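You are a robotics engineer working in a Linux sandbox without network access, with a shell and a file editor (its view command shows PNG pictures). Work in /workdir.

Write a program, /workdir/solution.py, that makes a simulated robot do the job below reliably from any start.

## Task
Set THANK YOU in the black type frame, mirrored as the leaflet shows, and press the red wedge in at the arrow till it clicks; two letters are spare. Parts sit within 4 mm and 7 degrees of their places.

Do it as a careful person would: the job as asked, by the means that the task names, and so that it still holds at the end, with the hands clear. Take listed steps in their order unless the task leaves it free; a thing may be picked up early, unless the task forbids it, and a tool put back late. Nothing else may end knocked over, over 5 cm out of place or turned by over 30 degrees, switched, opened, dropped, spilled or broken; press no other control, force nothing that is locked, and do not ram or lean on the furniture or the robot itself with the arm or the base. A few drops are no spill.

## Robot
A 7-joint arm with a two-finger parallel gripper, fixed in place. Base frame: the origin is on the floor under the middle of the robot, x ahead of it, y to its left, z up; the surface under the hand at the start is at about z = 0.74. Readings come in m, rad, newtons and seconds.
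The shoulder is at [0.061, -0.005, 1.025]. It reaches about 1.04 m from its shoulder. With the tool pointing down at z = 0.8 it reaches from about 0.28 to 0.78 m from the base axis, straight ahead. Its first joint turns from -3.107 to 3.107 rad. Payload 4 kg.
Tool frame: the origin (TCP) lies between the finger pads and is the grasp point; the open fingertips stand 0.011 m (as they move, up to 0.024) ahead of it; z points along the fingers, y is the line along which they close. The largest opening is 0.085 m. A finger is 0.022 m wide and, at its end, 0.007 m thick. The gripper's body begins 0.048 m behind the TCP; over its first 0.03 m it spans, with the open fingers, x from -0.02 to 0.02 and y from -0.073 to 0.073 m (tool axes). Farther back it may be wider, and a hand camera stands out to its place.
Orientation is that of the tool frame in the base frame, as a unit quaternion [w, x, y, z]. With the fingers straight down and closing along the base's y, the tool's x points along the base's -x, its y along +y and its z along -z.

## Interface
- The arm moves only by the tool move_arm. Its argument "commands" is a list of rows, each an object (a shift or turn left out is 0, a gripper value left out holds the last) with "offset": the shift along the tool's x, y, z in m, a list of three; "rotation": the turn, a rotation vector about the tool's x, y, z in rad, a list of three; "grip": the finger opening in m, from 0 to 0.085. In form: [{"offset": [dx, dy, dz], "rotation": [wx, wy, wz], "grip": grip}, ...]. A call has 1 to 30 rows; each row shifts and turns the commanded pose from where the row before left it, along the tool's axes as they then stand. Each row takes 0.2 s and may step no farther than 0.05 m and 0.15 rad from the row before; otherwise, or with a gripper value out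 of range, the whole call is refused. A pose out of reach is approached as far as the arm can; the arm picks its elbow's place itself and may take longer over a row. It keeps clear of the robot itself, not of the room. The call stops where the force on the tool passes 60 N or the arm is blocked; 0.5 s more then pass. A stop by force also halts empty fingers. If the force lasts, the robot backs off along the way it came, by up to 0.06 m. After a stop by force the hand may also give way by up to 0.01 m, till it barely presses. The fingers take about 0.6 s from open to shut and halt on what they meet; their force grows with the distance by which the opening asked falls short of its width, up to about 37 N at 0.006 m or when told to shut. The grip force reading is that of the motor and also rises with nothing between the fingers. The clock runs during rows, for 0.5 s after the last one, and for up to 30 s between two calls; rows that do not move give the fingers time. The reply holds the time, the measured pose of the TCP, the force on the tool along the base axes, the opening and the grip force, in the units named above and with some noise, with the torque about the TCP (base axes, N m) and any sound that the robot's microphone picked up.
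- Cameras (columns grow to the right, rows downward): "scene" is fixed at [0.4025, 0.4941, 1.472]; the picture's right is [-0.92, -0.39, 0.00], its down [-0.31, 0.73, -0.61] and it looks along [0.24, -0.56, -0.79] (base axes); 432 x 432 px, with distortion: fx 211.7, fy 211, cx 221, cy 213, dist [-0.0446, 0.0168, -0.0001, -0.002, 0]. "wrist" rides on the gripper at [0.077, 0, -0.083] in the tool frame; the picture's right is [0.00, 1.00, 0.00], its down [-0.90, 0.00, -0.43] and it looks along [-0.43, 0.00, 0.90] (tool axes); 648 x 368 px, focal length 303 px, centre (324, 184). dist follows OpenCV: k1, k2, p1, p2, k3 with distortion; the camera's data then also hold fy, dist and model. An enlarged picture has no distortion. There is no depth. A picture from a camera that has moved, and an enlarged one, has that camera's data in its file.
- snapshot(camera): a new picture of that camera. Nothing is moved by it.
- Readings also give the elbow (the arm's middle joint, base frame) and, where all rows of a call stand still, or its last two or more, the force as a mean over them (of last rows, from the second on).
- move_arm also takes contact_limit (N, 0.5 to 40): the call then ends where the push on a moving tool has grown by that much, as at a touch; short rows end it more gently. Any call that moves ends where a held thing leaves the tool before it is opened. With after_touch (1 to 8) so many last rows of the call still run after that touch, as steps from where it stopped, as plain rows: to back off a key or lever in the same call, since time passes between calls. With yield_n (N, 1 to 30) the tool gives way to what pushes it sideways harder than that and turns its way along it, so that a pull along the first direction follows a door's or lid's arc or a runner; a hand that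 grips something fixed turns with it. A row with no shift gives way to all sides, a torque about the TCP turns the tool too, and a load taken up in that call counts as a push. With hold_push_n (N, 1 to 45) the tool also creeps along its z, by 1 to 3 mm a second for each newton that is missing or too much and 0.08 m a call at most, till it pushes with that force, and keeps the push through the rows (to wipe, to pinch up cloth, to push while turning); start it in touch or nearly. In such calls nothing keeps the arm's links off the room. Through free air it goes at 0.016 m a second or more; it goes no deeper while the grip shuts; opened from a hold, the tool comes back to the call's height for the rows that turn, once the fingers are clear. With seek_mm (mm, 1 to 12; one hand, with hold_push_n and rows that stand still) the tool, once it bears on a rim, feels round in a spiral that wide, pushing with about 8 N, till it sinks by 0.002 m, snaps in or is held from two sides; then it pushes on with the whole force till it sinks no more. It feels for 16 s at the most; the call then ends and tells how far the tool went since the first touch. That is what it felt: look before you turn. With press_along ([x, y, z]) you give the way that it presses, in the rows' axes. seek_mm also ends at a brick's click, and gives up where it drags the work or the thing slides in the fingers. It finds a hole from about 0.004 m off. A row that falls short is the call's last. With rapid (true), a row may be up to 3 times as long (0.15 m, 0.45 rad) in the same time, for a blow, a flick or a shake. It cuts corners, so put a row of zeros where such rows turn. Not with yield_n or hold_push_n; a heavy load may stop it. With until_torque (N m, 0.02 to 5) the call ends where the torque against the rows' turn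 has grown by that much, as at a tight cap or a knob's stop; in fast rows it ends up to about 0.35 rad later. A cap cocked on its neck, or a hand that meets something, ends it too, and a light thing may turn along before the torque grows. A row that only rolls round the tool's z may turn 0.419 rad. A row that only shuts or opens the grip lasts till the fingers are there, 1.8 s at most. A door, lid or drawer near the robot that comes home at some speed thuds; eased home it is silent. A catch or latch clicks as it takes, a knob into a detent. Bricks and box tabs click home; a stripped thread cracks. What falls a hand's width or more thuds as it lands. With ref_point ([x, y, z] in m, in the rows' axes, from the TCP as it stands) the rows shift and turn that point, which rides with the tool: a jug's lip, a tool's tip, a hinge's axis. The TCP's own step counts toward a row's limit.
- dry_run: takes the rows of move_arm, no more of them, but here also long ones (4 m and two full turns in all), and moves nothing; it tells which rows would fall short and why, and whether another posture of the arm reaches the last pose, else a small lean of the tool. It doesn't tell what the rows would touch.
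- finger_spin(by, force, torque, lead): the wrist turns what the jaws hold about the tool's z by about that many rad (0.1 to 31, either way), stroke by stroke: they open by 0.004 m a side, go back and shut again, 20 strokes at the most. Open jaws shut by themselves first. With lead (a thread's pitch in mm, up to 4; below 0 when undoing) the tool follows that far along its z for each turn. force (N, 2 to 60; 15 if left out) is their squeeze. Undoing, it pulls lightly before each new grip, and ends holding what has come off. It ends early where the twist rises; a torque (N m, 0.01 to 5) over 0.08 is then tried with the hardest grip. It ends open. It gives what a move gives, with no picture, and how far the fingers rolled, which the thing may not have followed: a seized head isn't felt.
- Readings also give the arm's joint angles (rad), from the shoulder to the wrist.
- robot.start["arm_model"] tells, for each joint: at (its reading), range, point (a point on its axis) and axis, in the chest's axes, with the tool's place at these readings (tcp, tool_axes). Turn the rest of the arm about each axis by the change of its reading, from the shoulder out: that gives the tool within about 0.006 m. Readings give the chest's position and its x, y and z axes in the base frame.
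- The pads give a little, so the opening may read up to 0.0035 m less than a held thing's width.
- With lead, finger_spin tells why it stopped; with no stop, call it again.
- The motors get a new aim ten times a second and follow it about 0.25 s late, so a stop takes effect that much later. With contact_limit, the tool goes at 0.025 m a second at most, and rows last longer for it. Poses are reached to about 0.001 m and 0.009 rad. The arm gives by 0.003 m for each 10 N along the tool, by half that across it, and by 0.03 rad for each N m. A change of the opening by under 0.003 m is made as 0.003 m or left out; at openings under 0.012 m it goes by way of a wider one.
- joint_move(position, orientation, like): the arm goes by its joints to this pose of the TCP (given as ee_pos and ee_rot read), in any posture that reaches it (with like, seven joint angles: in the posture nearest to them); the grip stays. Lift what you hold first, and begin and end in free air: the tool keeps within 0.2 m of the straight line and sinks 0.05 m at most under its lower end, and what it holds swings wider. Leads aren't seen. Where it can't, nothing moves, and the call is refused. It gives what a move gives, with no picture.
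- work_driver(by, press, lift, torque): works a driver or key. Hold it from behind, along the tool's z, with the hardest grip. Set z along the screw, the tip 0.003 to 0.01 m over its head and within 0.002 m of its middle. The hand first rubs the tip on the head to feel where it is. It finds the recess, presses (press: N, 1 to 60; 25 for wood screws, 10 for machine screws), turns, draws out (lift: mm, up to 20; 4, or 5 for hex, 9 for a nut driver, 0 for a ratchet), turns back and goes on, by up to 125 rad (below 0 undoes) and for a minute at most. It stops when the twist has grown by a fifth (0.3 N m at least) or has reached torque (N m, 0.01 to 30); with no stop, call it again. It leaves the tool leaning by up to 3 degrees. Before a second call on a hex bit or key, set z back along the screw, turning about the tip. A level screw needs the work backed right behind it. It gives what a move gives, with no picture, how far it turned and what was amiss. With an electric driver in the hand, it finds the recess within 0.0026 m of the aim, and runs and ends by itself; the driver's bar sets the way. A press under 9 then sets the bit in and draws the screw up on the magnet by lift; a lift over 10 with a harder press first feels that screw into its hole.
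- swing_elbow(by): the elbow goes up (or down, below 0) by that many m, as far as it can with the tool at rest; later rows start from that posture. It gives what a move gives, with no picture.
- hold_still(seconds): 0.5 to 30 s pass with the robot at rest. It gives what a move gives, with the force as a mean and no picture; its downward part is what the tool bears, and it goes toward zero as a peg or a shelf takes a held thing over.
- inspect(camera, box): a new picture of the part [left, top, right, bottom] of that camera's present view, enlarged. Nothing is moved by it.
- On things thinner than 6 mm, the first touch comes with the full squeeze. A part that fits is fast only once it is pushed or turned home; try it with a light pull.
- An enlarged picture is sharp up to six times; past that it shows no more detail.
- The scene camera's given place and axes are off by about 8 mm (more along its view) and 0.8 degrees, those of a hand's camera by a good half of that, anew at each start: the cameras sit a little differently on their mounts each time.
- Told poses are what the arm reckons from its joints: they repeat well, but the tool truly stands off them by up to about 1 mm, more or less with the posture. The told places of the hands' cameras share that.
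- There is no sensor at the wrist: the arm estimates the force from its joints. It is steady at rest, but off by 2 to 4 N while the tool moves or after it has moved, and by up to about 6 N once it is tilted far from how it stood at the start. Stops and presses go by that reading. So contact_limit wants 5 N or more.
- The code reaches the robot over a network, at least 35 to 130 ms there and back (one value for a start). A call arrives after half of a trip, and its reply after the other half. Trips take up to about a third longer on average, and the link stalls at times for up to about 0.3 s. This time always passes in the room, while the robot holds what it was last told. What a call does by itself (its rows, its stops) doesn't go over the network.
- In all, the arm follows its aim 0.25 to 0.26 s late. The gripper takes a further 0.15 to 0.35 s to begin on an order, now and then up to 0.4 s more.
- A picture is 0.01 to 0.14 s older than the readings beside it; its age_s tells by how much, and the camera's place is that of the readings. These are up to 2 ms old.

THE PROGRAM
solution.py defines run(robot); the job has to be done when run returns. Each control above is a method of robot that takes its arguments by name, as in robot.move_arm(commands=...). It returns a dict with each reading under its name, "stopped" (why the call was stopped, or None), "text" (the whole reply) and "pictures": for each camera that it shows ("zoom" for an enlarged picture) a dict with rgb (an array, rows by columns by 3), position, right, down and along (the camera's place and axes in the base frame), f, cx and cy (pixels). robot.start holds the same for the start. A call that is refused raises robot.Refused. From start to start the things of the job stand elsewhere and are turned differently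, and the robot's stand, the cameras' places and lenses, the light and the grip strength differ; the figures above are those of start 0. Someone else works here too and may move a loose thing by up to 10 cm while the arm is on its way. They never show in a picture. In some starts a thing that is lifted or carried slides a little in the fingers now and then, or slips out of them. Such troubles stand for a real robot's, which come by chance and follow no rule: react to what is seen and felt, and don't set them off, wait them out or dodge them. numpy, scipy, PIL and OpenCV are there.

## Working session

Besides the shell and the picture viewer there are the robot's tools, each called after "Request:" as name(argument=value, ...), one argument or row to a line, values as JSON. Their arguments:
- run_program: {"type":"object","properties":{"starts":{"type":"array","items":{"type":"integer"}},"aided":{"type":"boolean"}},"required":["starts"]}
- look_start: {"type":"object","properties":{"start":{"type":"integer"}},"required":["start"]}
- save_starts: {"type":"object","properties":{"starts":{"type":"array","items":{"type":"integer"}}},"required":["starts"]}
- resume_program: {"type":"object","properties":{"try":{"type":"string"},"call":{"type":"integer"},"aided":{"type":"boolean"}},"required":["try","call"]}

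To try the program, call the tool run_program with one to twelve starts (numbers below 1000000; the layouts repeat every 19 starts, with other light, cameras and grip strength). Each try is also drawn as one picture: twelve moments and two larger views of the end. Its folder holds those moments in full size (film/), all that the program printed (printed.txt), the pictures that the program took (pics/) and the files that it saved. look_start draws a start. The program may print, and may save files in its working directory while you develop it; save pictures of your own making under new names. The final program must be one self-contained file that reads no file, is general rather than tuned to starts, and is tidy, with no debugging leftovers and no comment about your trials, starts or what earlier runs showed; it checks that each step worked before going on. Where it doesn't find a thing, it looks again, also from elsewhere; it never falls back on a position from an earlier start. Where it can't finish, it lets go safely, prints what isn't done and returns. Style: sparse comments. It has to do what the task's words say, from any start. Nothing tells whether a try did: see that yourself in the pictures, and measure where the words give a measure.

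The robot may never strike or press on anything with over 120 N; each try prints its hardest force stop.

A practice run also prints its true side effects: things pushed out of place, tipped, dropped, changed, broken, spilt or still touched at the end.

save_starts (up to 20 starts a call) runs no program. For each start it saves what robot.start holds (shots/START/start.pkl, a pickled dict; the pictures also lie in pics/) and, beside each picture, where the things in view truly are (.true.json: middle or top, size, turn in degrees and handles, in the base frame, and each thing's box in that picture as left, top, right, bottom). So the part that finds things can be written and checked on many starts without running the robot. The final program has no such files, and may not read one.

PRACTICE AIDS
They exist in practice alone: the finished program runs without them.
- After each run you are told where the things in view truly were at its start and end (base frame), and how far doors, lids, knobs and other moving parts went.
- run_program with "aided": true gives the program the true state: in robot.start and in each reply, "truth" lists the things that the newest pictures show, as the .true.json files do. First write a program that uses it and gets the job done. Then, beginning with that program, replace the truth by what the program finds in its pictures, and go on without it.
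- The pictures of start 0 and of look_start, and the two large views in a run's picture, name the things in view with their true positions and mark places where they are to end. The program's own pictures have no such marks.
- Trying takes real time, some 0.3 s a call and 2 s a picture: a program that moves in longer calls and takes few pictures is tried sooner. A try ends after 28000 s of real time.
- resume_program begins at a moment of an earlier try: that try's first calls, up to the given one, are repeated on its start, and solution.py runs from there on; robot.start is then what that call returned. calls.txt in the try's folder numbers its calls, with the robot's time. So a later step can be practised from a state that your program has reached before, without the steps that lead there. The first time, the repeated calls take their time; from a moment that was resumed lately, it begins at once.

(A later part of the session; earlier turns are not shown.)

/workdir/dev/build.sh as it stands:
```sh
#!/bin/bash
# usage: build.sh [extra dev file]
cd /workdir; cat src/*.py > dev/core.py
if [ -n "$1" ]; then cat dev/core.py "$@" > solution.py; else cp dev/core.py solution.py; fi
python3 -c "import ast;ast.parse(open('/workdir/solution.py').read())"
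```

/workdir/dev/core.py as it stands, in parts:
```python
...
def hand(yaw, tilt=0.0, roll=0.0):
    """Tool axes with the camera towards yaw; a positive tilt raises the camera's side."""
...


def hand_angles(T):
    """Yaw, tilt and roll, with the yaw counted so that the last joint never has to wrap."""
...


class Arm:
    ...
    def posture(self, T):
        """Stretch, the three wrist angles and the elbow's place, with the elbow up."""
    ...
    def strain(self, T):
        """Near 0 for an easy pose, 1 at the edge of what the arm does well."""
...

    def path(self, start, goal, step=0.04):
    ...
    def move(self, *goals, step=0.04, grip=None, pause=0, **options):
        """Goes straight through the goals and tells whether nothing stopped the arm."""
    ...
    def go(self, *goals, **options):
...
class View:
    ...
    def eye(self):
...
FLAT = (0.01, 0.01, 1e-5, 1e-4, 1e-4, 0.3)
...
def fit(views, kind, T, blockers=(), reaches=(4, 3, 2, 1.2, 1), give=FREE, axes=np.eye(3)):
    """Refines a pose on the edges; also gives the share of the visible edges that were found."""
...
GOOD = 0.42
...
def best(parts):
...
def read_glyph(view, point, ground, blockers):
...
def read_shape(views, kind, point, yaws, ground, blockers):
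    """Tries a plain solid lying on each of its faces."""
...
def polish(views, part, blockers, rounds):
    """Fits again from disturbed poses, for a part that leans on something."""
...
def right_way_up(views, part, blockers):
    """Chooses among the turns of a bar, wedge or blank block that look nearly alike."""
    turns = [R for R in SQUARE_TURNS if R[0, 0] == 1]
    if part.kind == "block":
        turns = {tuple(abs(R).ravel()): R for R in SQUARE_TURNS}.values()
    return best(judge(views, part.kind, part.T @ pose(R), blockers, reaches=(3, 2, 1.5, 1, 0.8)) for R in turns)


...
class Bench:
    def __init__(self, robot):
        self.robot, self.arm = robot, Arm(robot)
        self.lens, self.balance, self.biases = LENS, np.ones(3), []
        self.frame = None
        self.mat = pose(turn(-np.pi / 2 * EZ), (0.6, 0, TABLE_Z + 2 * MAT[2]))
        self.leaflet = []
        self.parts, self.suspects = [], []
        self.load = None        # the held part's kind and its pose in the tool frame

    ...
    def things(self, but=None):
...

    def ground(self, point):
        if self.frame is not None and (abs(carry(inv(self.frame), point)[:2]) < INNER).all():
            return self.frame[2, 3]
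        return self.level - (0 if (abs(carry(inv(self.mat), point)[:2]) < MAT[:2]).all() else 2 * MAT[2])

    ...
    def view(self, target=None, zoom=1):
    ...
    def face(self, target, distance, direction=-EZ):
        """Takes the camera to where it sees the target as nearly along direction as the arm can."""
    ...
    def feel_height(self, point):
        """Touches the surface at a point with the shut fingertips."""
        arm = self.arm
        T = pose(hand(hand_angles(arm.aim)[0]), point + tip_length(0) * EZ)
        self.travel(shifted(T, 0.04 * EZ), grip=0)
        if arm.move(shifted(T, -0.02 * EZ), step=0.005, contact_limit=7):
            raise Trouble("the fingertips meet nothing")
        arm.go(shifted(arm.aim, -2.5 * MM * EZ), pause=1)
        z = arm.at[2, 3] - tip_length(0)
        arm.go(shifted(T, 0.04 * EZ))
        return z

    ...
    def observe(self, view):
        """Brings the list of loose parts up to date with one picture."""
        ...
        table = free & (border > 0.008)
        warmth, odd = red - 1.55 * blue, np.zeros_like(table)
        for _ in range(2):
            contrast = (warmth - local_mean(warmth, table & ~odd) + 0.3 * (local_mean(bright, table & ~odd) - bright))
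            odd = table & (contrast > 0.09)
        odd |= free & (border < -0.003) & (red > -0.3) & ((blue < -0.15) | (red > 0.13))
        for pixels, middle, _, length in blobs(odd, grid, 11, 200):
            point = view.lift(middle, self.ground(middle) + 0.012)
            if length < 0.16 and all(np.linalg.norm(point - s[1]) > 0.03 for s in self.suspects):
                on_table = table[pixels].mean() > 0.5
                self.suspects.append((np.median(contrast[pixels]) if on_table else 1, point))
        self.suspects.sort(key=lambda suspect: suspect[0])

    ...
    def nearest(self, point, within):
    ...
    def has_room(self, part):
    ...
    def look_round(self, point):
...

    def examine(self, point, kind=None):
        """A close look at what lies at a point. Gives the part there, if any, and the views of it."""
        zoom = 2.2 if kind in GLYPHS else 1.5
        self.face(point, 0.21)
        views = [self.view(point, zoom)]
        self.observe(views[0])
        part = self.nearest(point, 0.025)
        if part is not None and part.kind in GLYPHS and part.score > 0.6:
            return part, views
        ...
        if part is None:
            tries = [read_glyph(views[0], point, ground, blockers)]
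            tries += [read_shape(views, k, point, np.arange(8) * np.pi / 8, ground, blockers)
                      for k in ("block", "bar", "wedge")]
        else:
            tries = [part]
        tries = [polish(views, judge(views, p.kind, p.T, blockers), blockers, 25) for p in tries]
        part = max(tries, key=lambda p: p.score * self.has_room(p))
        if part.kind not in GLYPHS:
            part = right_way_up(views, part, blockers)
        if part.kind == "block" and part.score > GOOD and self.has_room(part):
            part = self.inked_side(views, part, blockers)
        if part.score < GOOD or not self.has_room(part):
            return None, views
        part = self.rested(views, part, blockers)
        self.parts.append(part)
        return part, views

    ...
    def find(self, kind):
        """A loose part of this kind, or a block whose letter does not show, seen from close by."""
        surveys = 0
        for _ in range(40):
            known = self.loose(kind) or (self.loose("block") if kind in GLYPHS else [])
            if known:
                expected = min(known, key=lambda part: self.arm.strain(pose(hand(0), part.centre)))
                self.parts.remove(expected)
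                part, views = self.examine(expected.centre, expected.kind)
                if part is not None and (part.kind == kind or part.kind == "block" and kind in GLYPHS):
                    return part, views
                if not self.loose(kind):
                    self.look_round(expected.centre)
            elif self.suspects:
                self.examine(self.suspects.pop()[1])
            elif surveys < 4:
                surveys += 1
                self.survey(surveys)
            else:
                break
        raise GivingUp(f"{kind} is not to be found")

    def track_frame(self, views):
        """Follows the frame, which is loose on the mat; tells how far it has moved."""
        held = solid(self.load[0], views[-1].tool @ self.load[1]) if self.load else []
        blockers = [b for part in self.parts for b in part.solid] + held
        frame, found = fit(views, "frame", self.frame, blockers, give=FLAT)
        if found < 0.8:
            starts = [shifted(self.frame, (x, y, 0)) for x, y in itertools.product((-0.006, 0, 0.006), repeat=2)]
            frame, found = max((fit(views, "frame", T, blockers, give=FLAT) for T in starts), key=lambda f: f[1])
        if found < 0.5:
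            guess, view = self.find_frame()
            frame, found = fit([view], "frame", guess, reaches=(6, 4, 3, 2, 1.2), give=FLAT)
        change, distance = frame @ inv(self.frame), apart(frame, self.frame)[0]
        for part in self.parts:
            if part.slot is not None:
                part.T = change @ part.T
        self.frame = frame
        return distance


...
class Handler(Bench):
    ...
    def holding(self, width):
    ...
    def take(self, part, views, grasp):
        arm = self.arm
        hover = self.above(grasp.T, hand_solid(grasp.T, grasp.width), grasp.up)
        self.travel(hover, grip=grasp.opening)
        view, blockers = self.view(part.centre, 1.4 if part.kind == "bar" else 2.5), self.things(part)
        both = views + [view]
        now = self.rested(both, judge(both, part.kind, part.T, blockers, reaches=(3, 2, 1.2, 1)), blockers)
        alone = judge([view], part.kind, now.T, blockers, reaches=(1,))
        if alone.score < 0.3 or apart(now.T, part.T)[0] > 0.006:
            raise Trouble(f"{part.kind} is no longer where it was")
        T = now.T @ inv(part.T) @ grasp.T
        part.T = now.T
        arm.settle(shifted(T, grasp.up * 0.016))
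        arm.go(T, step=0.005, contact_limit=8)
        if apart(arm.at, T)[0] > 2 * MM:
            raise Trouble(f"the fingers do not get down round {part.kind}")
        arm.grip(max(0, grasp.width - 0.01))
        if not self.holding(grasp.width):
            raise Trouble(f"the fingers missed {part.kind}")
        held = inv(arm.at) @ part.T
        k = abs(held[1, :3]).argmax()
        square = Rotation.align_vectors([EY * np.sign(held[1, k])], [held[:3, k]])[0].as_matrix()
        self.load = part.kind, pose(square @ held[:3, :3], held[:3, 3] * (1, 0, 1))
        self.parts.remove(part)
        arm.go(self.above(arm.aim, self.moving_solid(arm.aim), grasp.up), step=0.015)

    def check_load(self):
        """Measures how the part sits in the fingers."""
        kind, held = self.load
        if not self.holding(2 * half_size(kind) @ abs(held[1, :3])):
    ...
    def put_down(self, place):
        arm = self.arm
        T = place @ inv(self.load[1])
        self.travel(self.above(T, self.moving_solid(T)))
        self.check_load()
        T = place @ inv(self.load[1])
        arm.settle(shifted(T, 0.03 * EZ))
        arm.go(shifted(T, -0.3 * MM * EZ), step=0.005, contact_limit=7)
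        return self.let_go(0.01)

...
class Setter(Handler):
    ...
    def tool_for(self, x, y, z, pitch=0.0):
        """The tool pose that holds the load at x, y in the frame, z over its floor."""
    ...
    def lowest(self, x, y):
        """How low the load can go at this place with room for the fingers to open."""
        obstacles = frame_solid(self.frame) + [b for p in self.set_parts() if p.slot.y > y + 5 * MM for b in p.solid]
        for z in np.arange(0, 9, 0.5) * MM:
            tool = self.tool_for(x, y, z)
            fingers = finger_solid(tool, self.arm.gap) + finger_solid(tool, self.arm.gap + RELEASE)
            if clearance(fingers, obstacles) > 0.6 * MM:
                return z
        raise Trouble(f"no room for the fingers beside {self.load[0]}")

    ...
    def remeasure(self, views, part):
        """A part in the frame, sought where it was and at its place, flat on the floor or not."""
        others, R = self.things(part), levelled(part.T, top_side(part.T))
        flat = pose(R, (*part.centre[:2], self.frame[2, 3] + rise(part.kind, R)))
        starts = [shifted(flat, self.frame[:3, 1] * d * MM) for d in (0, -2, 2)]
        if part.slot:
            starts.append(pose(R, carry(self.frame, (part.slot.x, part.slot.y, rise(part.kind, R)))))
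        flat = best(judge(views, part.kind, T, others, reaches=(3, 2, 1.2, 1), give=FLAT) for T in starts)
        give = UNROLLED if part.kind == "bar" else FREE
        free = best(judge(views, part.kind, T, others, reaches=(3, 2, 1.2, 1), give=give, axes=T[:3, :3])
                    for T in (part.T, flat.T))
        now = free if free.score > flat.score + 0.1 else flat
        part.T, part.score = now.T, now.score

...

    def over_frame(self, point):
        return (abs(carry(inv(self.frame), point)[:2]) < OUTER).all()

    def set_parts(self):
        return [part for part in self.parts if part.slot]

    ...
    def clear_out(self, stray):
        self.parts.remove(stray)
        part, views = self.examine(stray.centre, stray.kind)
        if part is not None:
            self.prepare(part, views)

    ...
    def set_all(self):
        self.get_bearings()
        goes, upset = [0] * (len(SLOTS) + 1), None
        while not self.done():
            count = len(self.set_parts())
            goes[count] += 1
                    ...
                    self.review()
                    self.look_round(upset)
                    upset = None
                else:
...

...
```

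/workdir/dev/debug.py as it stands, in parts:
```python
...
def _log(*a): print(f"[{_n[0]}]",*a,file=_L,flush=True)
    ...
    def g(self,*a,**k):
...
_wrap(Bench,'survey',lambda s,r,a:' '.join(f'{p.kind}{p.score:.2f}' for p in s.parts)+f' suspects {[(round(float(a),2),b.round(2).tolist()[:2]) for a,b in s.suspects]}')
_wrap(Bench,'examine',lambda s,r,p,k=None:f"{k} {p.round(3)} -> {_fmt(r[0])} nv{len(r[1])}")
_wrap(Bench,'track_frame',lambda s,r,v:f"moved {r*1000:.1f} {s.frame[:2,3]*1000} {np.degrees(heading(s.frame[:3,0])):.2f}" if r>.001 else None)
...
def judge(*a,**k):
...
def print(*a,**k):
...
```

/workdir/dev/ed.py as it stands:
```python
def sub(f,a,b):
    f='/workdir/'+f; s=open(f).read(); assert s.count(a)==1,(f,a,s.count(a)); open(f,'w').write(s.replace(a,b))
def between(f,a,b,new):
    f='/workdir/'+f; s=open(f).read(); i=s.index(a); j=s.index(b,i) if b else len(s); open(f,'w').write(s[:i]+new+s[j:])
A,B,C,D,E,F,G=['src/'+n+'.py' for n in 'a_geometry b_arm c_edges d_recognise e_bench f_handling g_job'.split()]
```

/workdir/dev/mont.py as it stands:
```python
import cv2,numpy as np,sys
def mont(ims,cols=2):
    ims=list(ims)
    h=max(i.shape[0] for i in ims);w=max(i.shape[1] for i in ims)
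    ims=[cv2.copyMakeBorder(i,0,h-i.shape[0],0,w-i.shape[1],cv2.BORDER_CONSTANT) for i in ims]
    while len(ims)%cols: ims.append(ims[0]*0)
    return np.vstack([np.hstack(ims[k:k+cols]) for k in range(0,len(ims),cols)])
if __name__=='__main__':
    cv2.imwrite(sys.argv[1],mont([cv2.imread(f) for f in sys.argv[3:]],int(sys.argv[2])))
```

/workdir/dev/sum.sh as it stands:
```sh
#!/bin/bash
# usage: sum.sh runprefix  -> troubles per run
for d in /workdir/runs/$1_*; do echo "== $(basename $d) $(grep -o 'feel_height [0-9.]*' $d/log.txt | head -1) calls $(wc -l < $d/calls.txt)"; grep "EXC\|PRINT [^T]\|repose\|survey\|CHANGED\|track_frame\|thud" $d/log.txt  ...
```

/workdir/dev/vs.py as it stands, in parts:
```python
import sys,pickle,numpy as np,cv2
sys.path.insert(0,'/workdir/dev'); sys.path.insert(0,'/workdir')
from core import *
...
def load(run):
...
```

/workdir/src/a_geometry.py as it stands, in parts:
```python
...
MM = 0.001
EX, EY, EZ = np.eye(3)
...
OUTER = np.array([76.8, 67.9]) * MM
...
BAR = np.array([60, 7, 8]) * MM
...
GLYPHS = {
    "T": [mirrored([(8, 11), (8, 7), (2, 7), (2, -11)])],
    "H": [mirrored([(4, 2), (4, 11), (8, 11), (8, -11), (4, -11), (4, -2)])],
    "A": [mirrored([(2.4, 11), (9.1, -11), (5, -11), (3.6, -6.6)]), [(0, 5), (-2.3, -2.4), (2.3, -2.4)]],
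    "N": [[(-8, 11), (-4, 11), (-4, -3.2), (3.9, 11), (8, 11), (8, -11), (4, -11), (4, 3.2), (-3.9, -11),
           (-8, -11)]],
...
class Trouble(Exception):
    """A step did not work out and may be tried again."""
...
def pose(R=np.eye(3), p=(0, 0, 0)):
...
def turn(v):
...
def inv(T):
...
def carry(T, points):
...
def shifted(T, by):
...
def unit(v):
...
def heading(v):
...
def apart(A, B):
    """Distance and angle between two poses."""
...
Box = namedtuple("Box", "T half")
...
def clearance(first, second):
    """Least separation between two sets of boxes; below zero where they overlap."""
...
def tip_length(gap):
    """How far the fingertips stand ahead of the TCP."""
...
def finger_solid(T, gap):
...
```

View /workdir/v/a.png

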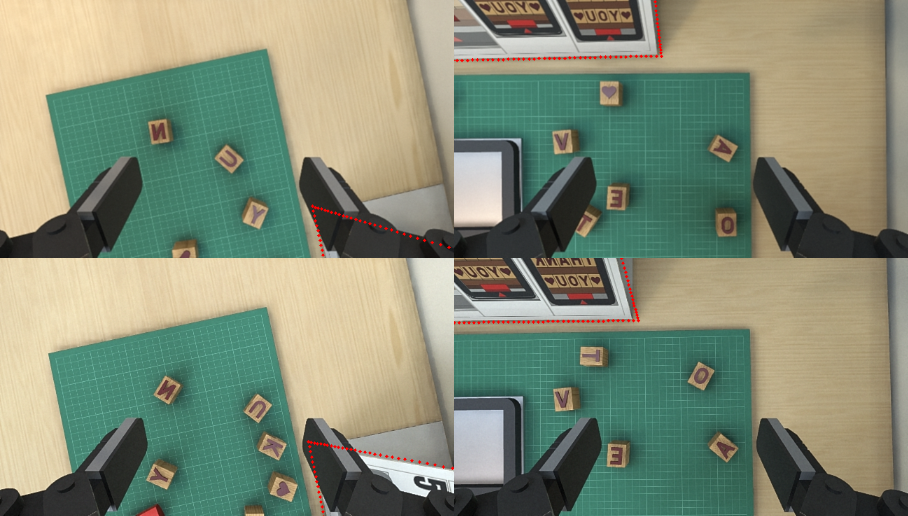

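```bash
cd /workdir; python3 - <<'X'
import sys; sys.path.insert(0,'/workdir/dev')
from ed import *
sub(E,"z = arm.at[2, 3] - tip_length(0)\n","z = arm.at[2, 3] - tip_length(0) + 0.5 * MM       # the fingers give this much\n")
between(G,"            tool = self.tool_for(x, y, z)\n            fingers","                return z","""            if clearance(finger_solid(self.tool_for(x, y, z), self.arm.gap), obstacles) > 0.8 * MM:
""")
sub(G,"        now = free if free.score > flat.score + 0.1 else flat\n","        now = free if free.score > flat.score + 0.1 and (flat.score < 0.4 or not part.slot) else flat\n")
sub(E,"        blockers = [b for part in self.parts for b in part.solid] + held\n","        blockers = [Box(T, half + MM) for part in self.parts for T, half in part.solid] + held\n")
sub(F,"""        arm.go(shifted(T, -0.3 * MM * EZ), step=0.005, contact_limit=7)
""","""        arm.move(shifted(T, -0.3 * MM * EZ), step=0.005, contact_limit=7)
        if arm.at[2, 3] > T[2, 3] + 4 * MM or not self.holding(arm.gap):
            raise Trouble(f"{self.load[0]} does not get down to the mat")
""")
sub(F,"""        held = inv(arm.at) @ part.T
""","""        held = inv(arm.at) @ part.T
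        rolled = part.kind == "bar" and (arm.gap - BAR[1:].sum()) * (grasp.width - BAR[1:].sum()) < 0
        held = held @ pose(turn(rolled * np.pi / 2 * EX))
""")
sub(F,"""grasp.up), step=0.015)

""","""grasp.up), step=0.015)
        if rolled:
            raise Trouble("the bar lay on another side than it seemed to")

""")
sub(D,"""    return best(judge(views, part.kind, part.T @ pose(R), blockers, reaches=(3, 2, 1.5, 1, 0.8)) for R in turns)""",
"""    same, *others = (judge(views, part.kind, part.T @ pose(R), blockers, reaches=(3, 2, 1.5, 1, 0.8))
                     for R in (np.eye(3), *turns))
    return best(others) if best(others).score > same.score + 0.02 else same""")
between(E,"    def examine(self, point","        if part.kind not in GLYPHS:\n            part = right",'''    def examine(self, point, expected=None):
        """A close look at what lies at a point. Gives the part there, if any, and the views of it."""
        zoom = 2.2 if expected and expected.kind in GLYPHS else 1.5
        self.face(point, 0.21)
        views = [self.view(point, zoom)]
        self.parts = [part for part in self.parts if part is not expected]
        self.observe(views[0])
        seen = self.nearest(point, 0.025)
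        if seen and seen.kind in GLYPHS and seen.score > 0.6:
            return seen, views
        tries = [part for part in (seen, expected) if part]
        self.parts += [expected] if expected else []
        along = unit(tries[0].T[:3, 0] * (1, 1, 0) + 1e-3 * EX) if tries else EX
        for side in (1, -1):
            self.face(point, 0.2, side * along + np.cross(EZ, along) / 4 - 1.3 * EZ)
            views.append(self.view(point, zoom))
        self.parts = [part for part in self.parts if part not in tries]
        blockers, ground = self.things(), self.ground(point)
        tries = [polish(views, judge(views, p.kind, p.T, blockers), blockers, 25) for p in tries]
        if not any(p.score > 0.55 and self.has_room(p) for p in tries):
            guesses = [read_glyph(views[0], point, ground, blockers)]
            guesses += [read_shape(views, kind, point, np.arange(8) * np.pi / 8, ground, blockers)
                        for kind in ("block", "bar", "wedge")]
            tries += [polish(views, judge(views, p.kind, p.T, blockers), blockers, 25) for p in guesses]
        part = max(tries, key=lambda p: p.score * self.has_room(p))
''')
sub(E,"""        if part.score < GOOD or not self.has_room(part):
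            return None, views
""","""        if part.score < GOOD or not self.has_room(part):
            self.dismissed.append(point)
            return None, views
""")
sub(E,"        self.parts, self.suspects = [], []\n","        self.parts, self.suspects, self.dismissed = [], [], []\n")
sub(E,"""            if length < 0.16 and all(np.linalg.norm(point - s[1]) > 0.03 for s in self.suspects):
""","""            listed = [s[1] for s in self.suspects] + self.dismissed
            if length < 0.16 and all(np.linalg.norm(point - other) > 0.03 for other in listed):
""")
sub(E,"        self.suspects = []\n        for view in views","        self.suspects, self.dismissed = [], []\n        for view in views")
sub(E,"""                expected = min(known, key=lambda part: self.arm.strain(pose(hand(0), part.centre)))
                self.parts.remove(expected)
                part, views = self.examine(expected.centre, expected.kind)
""","""                expected = min(known[::-1], key=lambda part: (not self.over_frame(part.centre),
                                                             self.arm.strain(pose(hand(0), part.centre))))
                part, views = self.examine(expected.centre, expected)
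""")
between(G,"    def over_frame","    def set_parts","")
sub(E,"    def ground(self","""    def over_frame(self, point):
        return (abs(carry(inv(self.frame), point)[:2]) < OUTER).all()

    def ground(self""")
sub(G,"""        self.parts.remove(stray)
        part, views = self.examine(stray.centre, stray.kind)
""","""        part, views = self.examine(stray.centre, stray)
""")
sub(G,"                    self.look_round(upset)\n","                    self.dismissed = []\n                    self.look_round(upset)\n")
f='dev/debug.py'
sub(f,'f"{k} {p.round(3)} ->','f"{k and k.kind} {p.round(3)} ->')
X
cat >> dev/debug.py <<'E'
_rp=Arm.repose
def _repose(self,g):
    _log('  short by',np.array(apart(self.at,g)).round(3),'q',np.array(self.reply['joint angles']),'goal',g[:3,3],np.degrees(hand_angles(g)).round(),'at',np.degrees(hand_angles(self.at)).round(),np.array(self.posture(g)[:4])); _rp(self,g)
Arm.repose=_repose
E
dev/build.sh dev/debug.py; python3 - <<'E'
import sys,time; sys.path.insert(0,'/workdir/dev')
from vs import *
V=load('012_start2'); ns=[n for n in V if 430<n<548]
for a,b in zip(ns,ns[1:]):
    if b-a<=4 and 350<V[a].f<380 and 350<V[b].f<380:
        vs=[V[a],V[b]]; o=[]
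        for infl in (0,1,2):
            bl=[Box(T,h+infl*MM) for p in V[b].parts for T,h in p.solid]
            starts=[shifted(V[a].frame,(x,y,0)) for x,y in itertools.product((0,-.006,.006),repeat=2)]
            R=[fit(vs,'frame',T,bl,give=FLAT) for T in starts]; T,f=max(R,key=lambda r:r[1])
            o.append(f"{R[0][0][:2,3]*1000} {R[0][1]:.2f} / {T[:2,3]*1000} {np.degrees(heading(T[:3,0])):.1f} {f:.2f}")
        print(a,b,' || '.join(o))
E
```

```text
450 453 [ 615.33 -133.94] 0.76 / [ 615.33 -133.94] -90.5 0.76 || [ 615.44 -133.92] 0.78 / [ 615.44 -133.92] -90.5 0.78 || [ 615.43 -133.94] 0.79 / [ 615.43 -133.94] -90.5 0.79
461 463 [ 615.46 -134.  ] 0.70 / [ 615.46 -134.  ] -90.6 0.70 || [ 615.45 -133.96] 0.70 / [ 615.45 -133.96] -90.6 0.70 || [ 615.33 -134.12] 0.75 / [ 615.34 -134.12] -90.6 0.75
535 538 [ 615.28 -133.95] 0.76 / [ 615.28 -133.95] -90.6 0.77 || [ 615.32 -133.95] 0.77 / [ 615.32 -133.95] -90.6 0.77 || [ 615.27 -133.95] 0.78 / [ 615.27 -133.95] -90.6 0.78
```

Request:
run_program(
  starts=[0,6,7,8,17],
)

```text
start 0: the program ran to its end; ended at 905 s after 549 calls; force stops 0; side effects: none; picture: runs/013_start0/film.png
truly, at the start (base frame, m): letter t type block middle [0.573, -0.011, 0.762], turned 79.0 degrees; letter h type block middle [0.652, 0.085, 0.762], turned 177.0 degrees; letter a type block middle [0.727, -0.4, 0.762], turned 61.0 degrees; letter n type block middle [0.632, 0.246, 0.762], turned 58.0 degrees; letter k type block middle [0.714, 0.0, 0.762], turned -126.0 degrees; heart type block middle [0.755, -0.301, 0.762], turned 73.0 degrees; letter y type block middle [0.736, -0.174, 0.762], turned 148.0 degrees; letter o type block middle [0.662, -0.379, 0.762], turned 118.0 degrees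; letter u type block middle [0.701, 0.105, 0.762], turned 55.0 degrees; heart type block middle [0.754, -0.229, 0.762], turned -108.0 degrees; spacing bar middle [0.439, 0.033, 0.755], turned 55.0 degrees; spacing bar middle [0.42, -0.349, 0.747], turned 111.0 degrees; red locking wedge middle [0.44, -0.078, 0.753], turned 131.0 degrees; black type frame middle [0.615, -0.135, 0.758], turned -90.0 degrees; green project board middle [0.615, -0.135, 0.745], turned -90.0 degrees; letter v type block middle [0.68, -0.28, 0.762], turned -85.0 degrees
truly, at the end (base frame, m): letter t type block middle [0.652, -0.182, 0.767], turned -90.0 degrees; letter h type block middle [0.652, -0.158, 0.767], turned 90.0 degrees; letter a type block middle [0.652, -0.134, 0.767], turned -90.0 degrees; letter n type block middle [0.652, -0.11, 0.767], turned 90.0 degrees; letter k type block middle [0.652, -0.086, 0.767], turned -90.0 degrees; heart type block middle [0.608, -0.183, 0.767], turned -90.0 degrees; letter y type block middle [0.608, -0.158, 0.767], turned -90.0 degrees; letter o type block middle [0.608, -0.134, 0.767], turned 90.0 degrees; letter u type block middle [0.608, -0.11, 0.767], turned -90.0 degrees; heart type block middle [0.608, -0.086, 0.767], turned -90.0 degrees; spacing bar middle [0.586, -0.135, 0.763], turned 90.0 degrees; spacing bar middle [0.63, -0.135, 0.763], turned -90.0 degrees; red locking wedge middle [0.571, -0.135, 0.766], turned 90.0 degrees; black type frame middle [0.615, -0.135, 0.758], turned -90.0 degrees; green project board middle [0.615, -0.135, 0.745], turned -90.0 degrees; letter v type block middle [0.68, -0.28, 0.762], turned -85.0 degrees
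THANK YOU is set and the wedge has clicked in.

start 6: the program ran to its end; ended at 846 s after 514 calls; force stops 0; side effects: none; picture: runs/013_start6/film.png
truly, at the start (base frame, m): letter t type block middle [0.584, -0.204, 0.762], turned 90.0 degrees; letter h type block middle [0.749, -0.068, 0.762], turned 117.0 degrees; letter a type block middle [0.732, -0.411, 0.762], turned -121.0 degrees; letter n type block middle [0.64, 0.28, 0.762], turned -7.0 degrees; letter k type block middle [0.736, -0.141, 0.762], turned -102.0 degrees; heart type block middle [0.741, -0.265, 0.762], turned 96.0 degrees; letter y type block middle [0.753, 0.024, 0.762], turned 150.0 degrees; letter o type block middle [0.598, -0.449, 0.762], turned 43.0 degrees; letter u type block middle [0.767, 0.21, 0.762], turned -158.0 degrees; heart type block middle [0.573, 0.046, 0.762], turned 15.0 degrees; spacing bar middle [0.544, 0.259, 0.758], turned -1.0 degrees; spacing bar middle [0.47, -0.221, 0.758], turned 172.0 degrees; red locking wedge middle [0.481, -0.144, 0.757], turned -19.0 degrees; letter e type block middle [0.605, -0.3, 0.762], turned -94.0 degrees; letter v type block middle [0.68, -0.23, 0.762], turned -85.0 degrees; black type frame middle [0.615, -0.085, 0.758], turned -90.0 degrees
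truly, at the end (base frame, m): letter t type block middle [0.652, -0.132, 0.767], turned -90.0 degrees; letter h type block middle [0.652, -0.108, 0.767], turned 90.0 degrees; letter a type block middle [0.652, -0.084, 0.767], turned -90.0 degrees; letter n type block middle [0.652, -0.06, 0.767], turned -90.0 degrees; letter k type block middle [0.652, -0.036, 0.767], turned -90.0 degrees; heart type block middle [0.608, -0.132, 0.767], turned -90.0 degrees; letter y type block middle [0.608, -0.108, 0.767], turned -90.0 degrees; letter o type block middle [0.608, -0.084, 0.767], turned 90.0 degrees; letter u type block middle [0.608, -0.06, 0.767], turned -90.0 degrees; heart type block middle [0.608, -0.036, 0.767], turned -90.0 degrees; spacing bar middle [0.586, -0.084, 0.763], turned -90.0 degrees; spacing bar middle [0.63, -0.084, 0.763], turned 90.0 degrees; red locking wedge middle [0.571, -0.085, 0.766], turned 90.0 degrees; black type frame middle [0.615, -0.085, 0.758], turned -90.0 degrees; green project board middle [0.615, -0.085, 0.745], turned -90.0 degrees; letter v type block middle [0.68, -0.23, 0.762], turned -85.0 degrees
Stopping: no more headway
Not set: N, U, Y

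start 7: the program ran to its end; ended at 762 s after 480 calls; force stops 0; side effects: none; picture: runs/013_start7/film.png
truly, at the start (base frame, m): letter t type block middle [0.576, -0.348, 0.762], turned 130.0 degrees; letter h type block middle [0.735, -0.043, 0.762], turned 138.0 degrees; letter a type block middle [0.76, -0.458, 0.762], turned 171.0 degrees; letter n type block middle [0.609, 0.162, 0.762], turned 99.0 degrees; letter k type block middle [0.647, -0.033, 0.762], turned 177.0 degrees; heart type block middle [0.717, -0.279, 0.762], turned 146.0 degrees; letter y type block middle [0.597, -0.054, 0.762], turned -179.0 degrees; letter o type block middle [0.663, -0.47, 0.762], turned 173.0 degrees; letter u type block middle [0.651, 0.07, 0.762], turned 48.0 degrees; heart type block middle [0.753, -0.192, 0.762], turned 24.0 degrees; spacing bar middle [0.425, -0.085, 0.754], turned -41.0 degrees; spacing bar middle [0.491, -0.433, 0.758], turned -136.0 degrees; red locking wedge middle [0.434, -0.308, 0.747], turned -76.0 degrees; letter e type block middle [0.605, -0.4, 0.762], turned -94.0 degrees; black type frame middle [0.615, -0.185, 0.758], turned -90.0 degrees; green project board middle [0.615, -0.185, 0.745], turned -90.0 degrees
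truly, at the end (base frame, m): letter t type block middle [0.652, -0.232, 0.767], turned -90.0 degrees; letter h type block middle [0.652, -0.208, 0.767], turned 90.0 degrees; letter a type block middle [0.652, -0.184, 0.767], turned -90.0 degrees; letter n type block middle [0.652, -0.16, 0.767], turned 90.0 degrees; letter k type block middle [0.652, -0.136, 0.767], turned -90.0 degrees; heart type block middle [0.608, -0.136, 0.767], turned -90.0 degrees; letter y type block middle [0.608, -0.208, 0.767], turned -90.0 degrees; letter o type block middle [0.608, -0.184, 0.767], turned 90.0 degrees; letter u type block middle [0.608, -0.16, 0.767], turned -90.0 degrees; heart type block middle [0.608, -0.232, 0.767], turned -90.0 degrees; spacing bar middle [0.586, -0.184, 0.763], turned -90.0 degrees; spacing bar middle [0.63, -0.184, 0.763], turned -90.0 degrees; red locking wedge middle [0.571, -0.184, 0.766], turned 90.0 degrees; black type frame middle [0.615, -0.184, 0.758], turned -90.0 degrees; green project board middle [0.615, -0.185, 0.745], turned -90.0 degrees; letter v type block middle [0.68, -0.33, 0.762], turned -85.0 degrees
THANK YOU is set and the wedge has clicked in.

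start 8: the program ran to its end; ended at 854 s after 484 calls; force stops 0; side effects: none; picture: runs/013_start8/film.png
truly, at the start (base frame, m): letter t type block middle [0.765, 0.059, 0.762], turned 175.0 degrees; letter h type block middle [0.747, 0.105, 0.762], turned 90.0 degrees; letter a type block middle [0.68, -0.341, 0.762], turned 143.0 degrees; letter n type block middle [0.633, 0.284, 0.762], turned 107.0 degrees; letter k type block middle [0.65, 0.179, 0.762], turned -69.0 degrees; heart type block middle [0.739, -0.018, 0.762], turned -58.0 degrees; letter y type block middle [0.726, 0.185, 0.762], turned 164.0 degrees; letter o type block middle [0.568, -0.355, 0.762], turned -86.0 degrees; letter u type block middle [0.697, 0.315, 0.762], turned -135.0 degrees; heart type block middle [0.753, -0.192, 0.762], turned 161.0 degrees; spacing bar middle [0.488, -0.109, 0.758], turned -90.0 degrees; spacing bar middle [0.456, -0.305, 0.758], turned 163.0 degrees; red locking wedge middle [0.432, -0.034, 0.752], turned -164.0 degrees; letter e type block middle [0.605, -0.25, 0.762], turned -94.0 degrees; letter v type block middle [0.68, -0.18, 0.762], turned -85.0 degrees; black type frame middle [0.615, -0.035, 0.758], turned -90.0 degrees
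truly, at the end (base frame, m): letter t type block middle [0.652, -0.083, 0.767], turned -90.0 degrees; letter h type block middle [0.652, -0.058, 0.767], turned 90.0 degrees; letter a type block middle [0.652, -0.034, 0.767], turned -90.0 degrees; letter n type block middle [0.652, -0.01, 0.767], turned 90.0 degrees; letter k type block middle [0.652, 0.014, 0.767], turned -90.0 degrees; heart type block middle [0.608, 0.014, 0.767], turned -90.0 degrees; letter y type block middle [0.608, -0.058, 0.767], turned -90.0 degrees; letter o type block middle [0.608, -0.034, 0.767], turned -90.0 degrees; letter u type block middle [0.608, -0.01, 0.767], turned -90.0 degrees; heart type block middle [0.608, -0.083, 0.767], turned -90.0 degrees; spacing bar middle [0.63, -0.034, 0.763], turned -90.0 degrees; spacing bar middle [0.586, -0.034, 0.763], turned 90.0 degrees; red locking wedge middle [0.571, -0.035, 0.766], turned -90.0 degrees; black type frame middle [0.615, -0.035, 0.758], turned -90.0 degrees; green project board middle [0.615, -0.035, 0.745], turned -90.0 degrees; letter v type block middle [0.68, -0.18, 0.762], turned -85.0 degrees
THANK YOU is set and the wedge has clicked in.

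start 17: the program ran to its end; ended at 1006 s after 567 calls; force stops 0; side effects: none; picture: runs/013_start17/film.png
truly, at the start (base frame, m): letter t type block middle [0.725, -0.211, 0.762], turned 3.0 degrees; letter h type block middle [0.758, -0.054, 0.762], turned 179.0 degrees; letter a type block middle [0.72, -0.337, 0.762], turned 4.0 degrees; letter n type block middle [0.802, 0.267, 0.755], turned 80.0 degrees; letter k type block middle [0.761, 0.153, 0.762], turned 159.0 degrees; heart type block middle [0.754, -0.099, 0.762], turned -14.0 degrees; letter y type block middle [0.732, 0.094, 0.762], turned -123.0 degrees; letter o type block middle [0.662, -0.264, 0.762], turned 140.0 degrees; letter u type block middle [0.674, 0.292, 0.762], turned 65.0 degrees; heart type block middle [0.6, 0.09, 0.762], turned 148.0 degrees; spacing bar middle [0.476, 0.07, 0.758], turned 51.0 degrees; spacing bar middle [0.468, -0.213, 0.758], turned -147.0 degrees; red locking wedge middle [0.466, -0.079, 0.757], turned 51.0 degrees; black type frame middle [0.615, -0.035, 0.758], turned -90.0 degrees; green project board middle [0.615, -0.035, 0.745], turned -90.0 degrees; letter e type block middle [0.605, -0.25, 0.762], turned -94.0 degrees
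truly, at the end (base frame, m): letter t type block middle [0.652, -0.083, 0.767], turned -90.0 degrees; letter h type block middle [0.652, -0.058, 0.767], turned 90.0 degrees; letter a type block middle [0.652, -0.034, 0.767], turned -90.0 degrees; letter n type block middle [0.652, -0.01, 0.767], turned -90.0 degrees; letter k type block middle [0.652, 0.014, 0.767], turned -90.0 degrees; heart type block middle [0.608, -0.082, 0.767], turned -90.0 degrees; letter y type block middle [0.608, -0.058, 0.767], turned -90.0 degrees; letter o type block middle [0.608, -0.034, 0.767], turned 90.0 degrees; letter u type block middle [0.608, -0.01, 0.767], turned -90.0 degrees; heart type block middle [0.608, 0.014, 0.767], turned -90.0 degrees; spacing bar middle [0.586, -0.034, 0.763], turned 90.0 degrees; spacing bar middle [0.63, -0.034, 0.763], turned -90.0 degrees; red locking wedge middle [0.571, -0.035, 0.766], turned 90.0 degrees; black type frame middle [0.615, -0.035, 0.758], turned -90.0 degrees; green project board middle [0.615, -0.035, 0.745], turned -90.0 degrees; letter v type block middle [0.68, -0.18, 0.762], turned -85.0 degrees
THANK YOU is set and the wedge has clicked in.
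```

```bash
cd /workdir; sed -i 's/\\|thud"/\\|thud\\|short by"/' dev/sum.sh; dev/sum.sh 013 210 14
```

```text
== 013_start0 feel_height 755.12 calls 549
[43]   load CHANGED [-0.08  0.38  2.48] [-0.   0.6  0. ]
[93]   load CHANGED [-1.5   0.32  3.33] [ 0.  -1.7 -0. ]
[210]   EXC take Trouble('bar is no longer where it was') [0.42 0.14 1.11] [0.6, 0.1, 0.4]
[373]   load CHANGED [0.39 0.3  2.71] [-0.   0.5  0. ]
== 013_start17 feel_height 755.22 calls 567
== 013_start6 feel_height 754.22 calls 514
[512] PRINT Stopping: no more headway
[514] PRINT Not set: N, U, Y
== 013_start7 feel_height 754.82 calls 480
[458]   load CHANGED [-0.26  0.04  2.19] [ 0.  2. -0.]
== 013_start8 feel_height 754.92 calls 484
[143]   EXC put_down Trouble('stopped in row 6: the held thing left the tool') [0. 0. 0.] [0.5, -1.7, -0.5]
[168]   load CHANGED [-0.48  0.37  3.21] [ 0.  8. -0.]
[466]   load CHANGED [-0.1   0.36  2.45] [ 0.   2.4 -0. ]
```

```bash
cd /workdir; ls; wc -l src/*; cat dev/build.sh; cat dev/sum.sh; cat dev/debug.py
```

```text
data
dev
mont.py
pics
runs
shots
solution.py
src
start0
v
  200 src/a_geometry.py
  121 src/b_arm.py
  196 src/c_edges.py
  197 src/d_recognise.py
  355 src/e_bench.py
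  190 src/f_handling.py
  262 src/g_job.py
 1521 total
#!/bin/bash
# usage: build.sh [extra dev file]
cd /workdir; cat src/*.py > dev/core.py
if [ -n "$1" ]; then cat dev/core.py "$@" > solution.py; else cp dev/core.py solution.py; fi
python3 -c "import ast;ast.parse(open('/workdir/solution.py').read())"
#!/bin/bash
# usage: sum.sh runprefix  -> troubles per run
for d in /workdir/runs/$1_*; do echo "== $(basename $d) $(grep -o 'feel_height [0-9.]*' $d/log.txt | head -1) calls $(wc -l < $d/calls.txt)"; grep "EXC\|PRINT [^T]\|repose\|survey\|CHANGED\|track_frame\|thud\|short by" $d/log.txt | grep -v "^\[[0-9]\{1,2\}\] survey" | cut -c1-${2:-130} | head -${3:-14}; done


# ---- dev only
import pickle as _pk, time as _tm, traceback as _tb, os as _os
np.set_printoptions(suppress=True,linewidth=200,precision=2)
_L=open('log.txt','w'); _S={}; _views=[]; _n=[0]
def _log(*a): print(f"[{_n[0]}]",*a,file=_L,flush=True)
def _kind(n): return 'bar' if 'bar' in n else 'wedge' if 'wedge' in n else 'heart' if 'heart' in n else n.split()[1].upper() if 'letter' in n else n
def _fmt(p):
    if p is None: return 'None'
    return f"{p.kind}@{p.centre*1000} top{top_side(p.T).astype(int)} yaw{np.degrees(heading(p.T[:3,0])):.0f} tilt{np.degrees(np.arccos(abs(p.T[2,:3]).max().clip(0,1))):.0f} s{p.score:.2f}"
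def _wrap(cls,name,after=None):
    f=getattr(cls,name)
    def g(self,*a,**k):
        t=_tm.process_time()
        try: r=f(self,*a,**k)
        except Exception as e:
            if not getattr(e,'_seen',0): _log('  EXC',name,repr(e)[:70],*(((self.arm.at-self.arm.aim)[:3,3]*1000,self.arm.reply['wrist_force']) if hasattr(self,'arm') else ())); e._seen=1
            raise
        s=after(self,r,*a,**k) if after else ''
        if s is not None: _log(name,s,f'({_tm.process_time()-t:.1f}s)')
        return r
    setattr(cls,name,g)
_wrap(Bench,'calibrate',lambda s,r:f"frame {s.frame[:3,3]*1000} yaw {np.degrees(heading(s.frame[:3,0])):.2f} lens {(s.lens-LENS)[:3,3]*1000} bal {s.balance}")
_wrap(Bench,'map_bench',lambda s,r,v:f"mat {s.mat[:3,3]*1000} yaw {np.degrees(heading(s.mat[:3,0])):.2f} leaf {corners(s.leaflet[0])[[0,4]].ravel()*1000}")
_wrap(Bench,'survey',lambda s,r,a:' '.join(f'{p.kind}{p.score:.2f}' for p in s.parts)+f' suspects {[(round(float(a),2),b.round(2).tolist()[:2]) for a,b in s.suspects]}')
_wrap(Bench,'examine',lambda s,r,p,k=None:f"{k and k.kind} {p.round(3)} -> {_fmt(r[0])} nv{len(r[1])}")
_wrap(Bench,'track_frame',lambda s,r,v:f"moved {r*1000:.1f} {s.frame[:2,3]*1000} {np.degrees(heading(s.frame[:3,0])):.2f}" if r>.001 else None)
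_wrap(Handler,'take',lambda s,r,p,v,g:f"{_fmt(p)} ang {np.degrees(hand_angles(g.T)).round()} w{g.width*1000:.0f} o{g.opening*1000:.0f} gap{s.arm.gap*1000:.1f} strain{s.arm.strain(g.T):.2f}")
_wrap(Handler,'put_down',lambda s,r,p:_fmt(r))
_wrap(Handler,'recover'); _wrap(Arm,'repose'); _wrap(Setter,'push_bar'); _wrap(Setter,'press_wedge',lambda s,r,p:str(r))
_wrap(Setter,'review',lambda s,r:' | '.join(_short(s,p) for p in s.parts if s.over_frame(p.centre)))
def _short(s,p):
    if p.slot:
        d,a=s.misfit(p,p.slot)
        if abs(d).max()<.0012 and a<.03 and p.score>.5: return p.kind[:2]
        return f"{p.kind[:2]} d({' '.join(f'{v:.1f}' for v in d*1000)}) a{np.degrees(a):.0f} s{p.score:.2f}"
    return 'STRAY '+_fmt(p)
_wrap(Bench,'feel_height',lambda s,r,p:f'{r*1000:.2f}'); _wrap(Setter,'step',lambda s,r:None); _wrap(Setter,'fill',lambda s,r,sl:None)
_cl=Handler.check_load
def _check(self):
    before=self.load[1]; _cl(self); after=self.load[1]
    if after is not before: _log('  load CHANGED',(after-before)[:3,3]*1000,np.degrees(rotvec(after@inv(before))).round(1))
Handler.check_load=_check
_j=judge
def judge(*a,**k):
    _S['judged']=_j(*a,**k); return _S['judged']
_dv=Bench.develop
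def _develop(self,*a):
    v=_S['view']=_dv(self,*a); _views.append((_n[0],a[0]['rgb'],v.f,v.centre,v.tool,self.lens,a[2],self.balance,self.frame,self.mat,[tuple(b) for b in self.leaflet],[(p.kind,p.T,p.slot is not None) for p in self.parts],self.load)); return v
Bench.develop=_develop
class _R:
    def __init__(s,r): s.r=r; s.start=r.start; s.Refused=r.Refused
    def __getattr__(s,n):
        def f(**k):
            _n[0]+=1; o=getattr(s.r,n)(**k)
            if n not in('snapshot','inspect'):
                snd=[l for l in o['text'].split('\n') if any(w in l for w in('sound','click','thud','heard'))]
                if o['stopped'] or snd: _log('  !!',n,(o['stopped'] or '')[:50],[l[-120:] for l in snd],o['ee_pos'],o['wrist_force'])
            return o
        return f
_mv=Arm.move
def _move(self,*g,**k):
    r=_mv(self,*g,**k); b=_S.get('b')
    if g and b and b.frame is not None and k.get('step',1)<=.004:
        q=carry(inv(b.frame),self.at[:3,3]+self.at[:3,2]*tip_length(self.gap))
        _log('     tip',q*1000,'err',(self.at-g[-1])[:3,3]@b.frame[:3,:3]*1000,'F',np.array(self.reply['wrist_force'])@b.frame[:3,:3])
    return r
Arm.move=_move
_in=Bench.__init__
def _init(self,r): _in(self,r); _S['b']=self
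Bench.__init__=_init
_run=run
def run(robot):
    try: _run(_R(robot))
    finally:
        _pk.dump(_views,open('views.pkl','wb'))
_pr=print
def print(*a,**k):
    if k: _pr(*a,**k)
    else: _log('PRINT',*a); (None if str(a[0]).startswith('Trying') else _pr(*a))
_rp=Arm.repose
def _repose(self,g):
    _log('  short by',np.array(apart(self.at,g)).round(3),'q',np.array(self.reply['joint angles']),'goal',g[:3,3],np.degrees(hand_angles(g)).round(),'at',np.degrees(hand_angles(self.at)).round(),np.array(self.posture(g)[:4])); _rp(self,g)
Arm.repose=_repose
```

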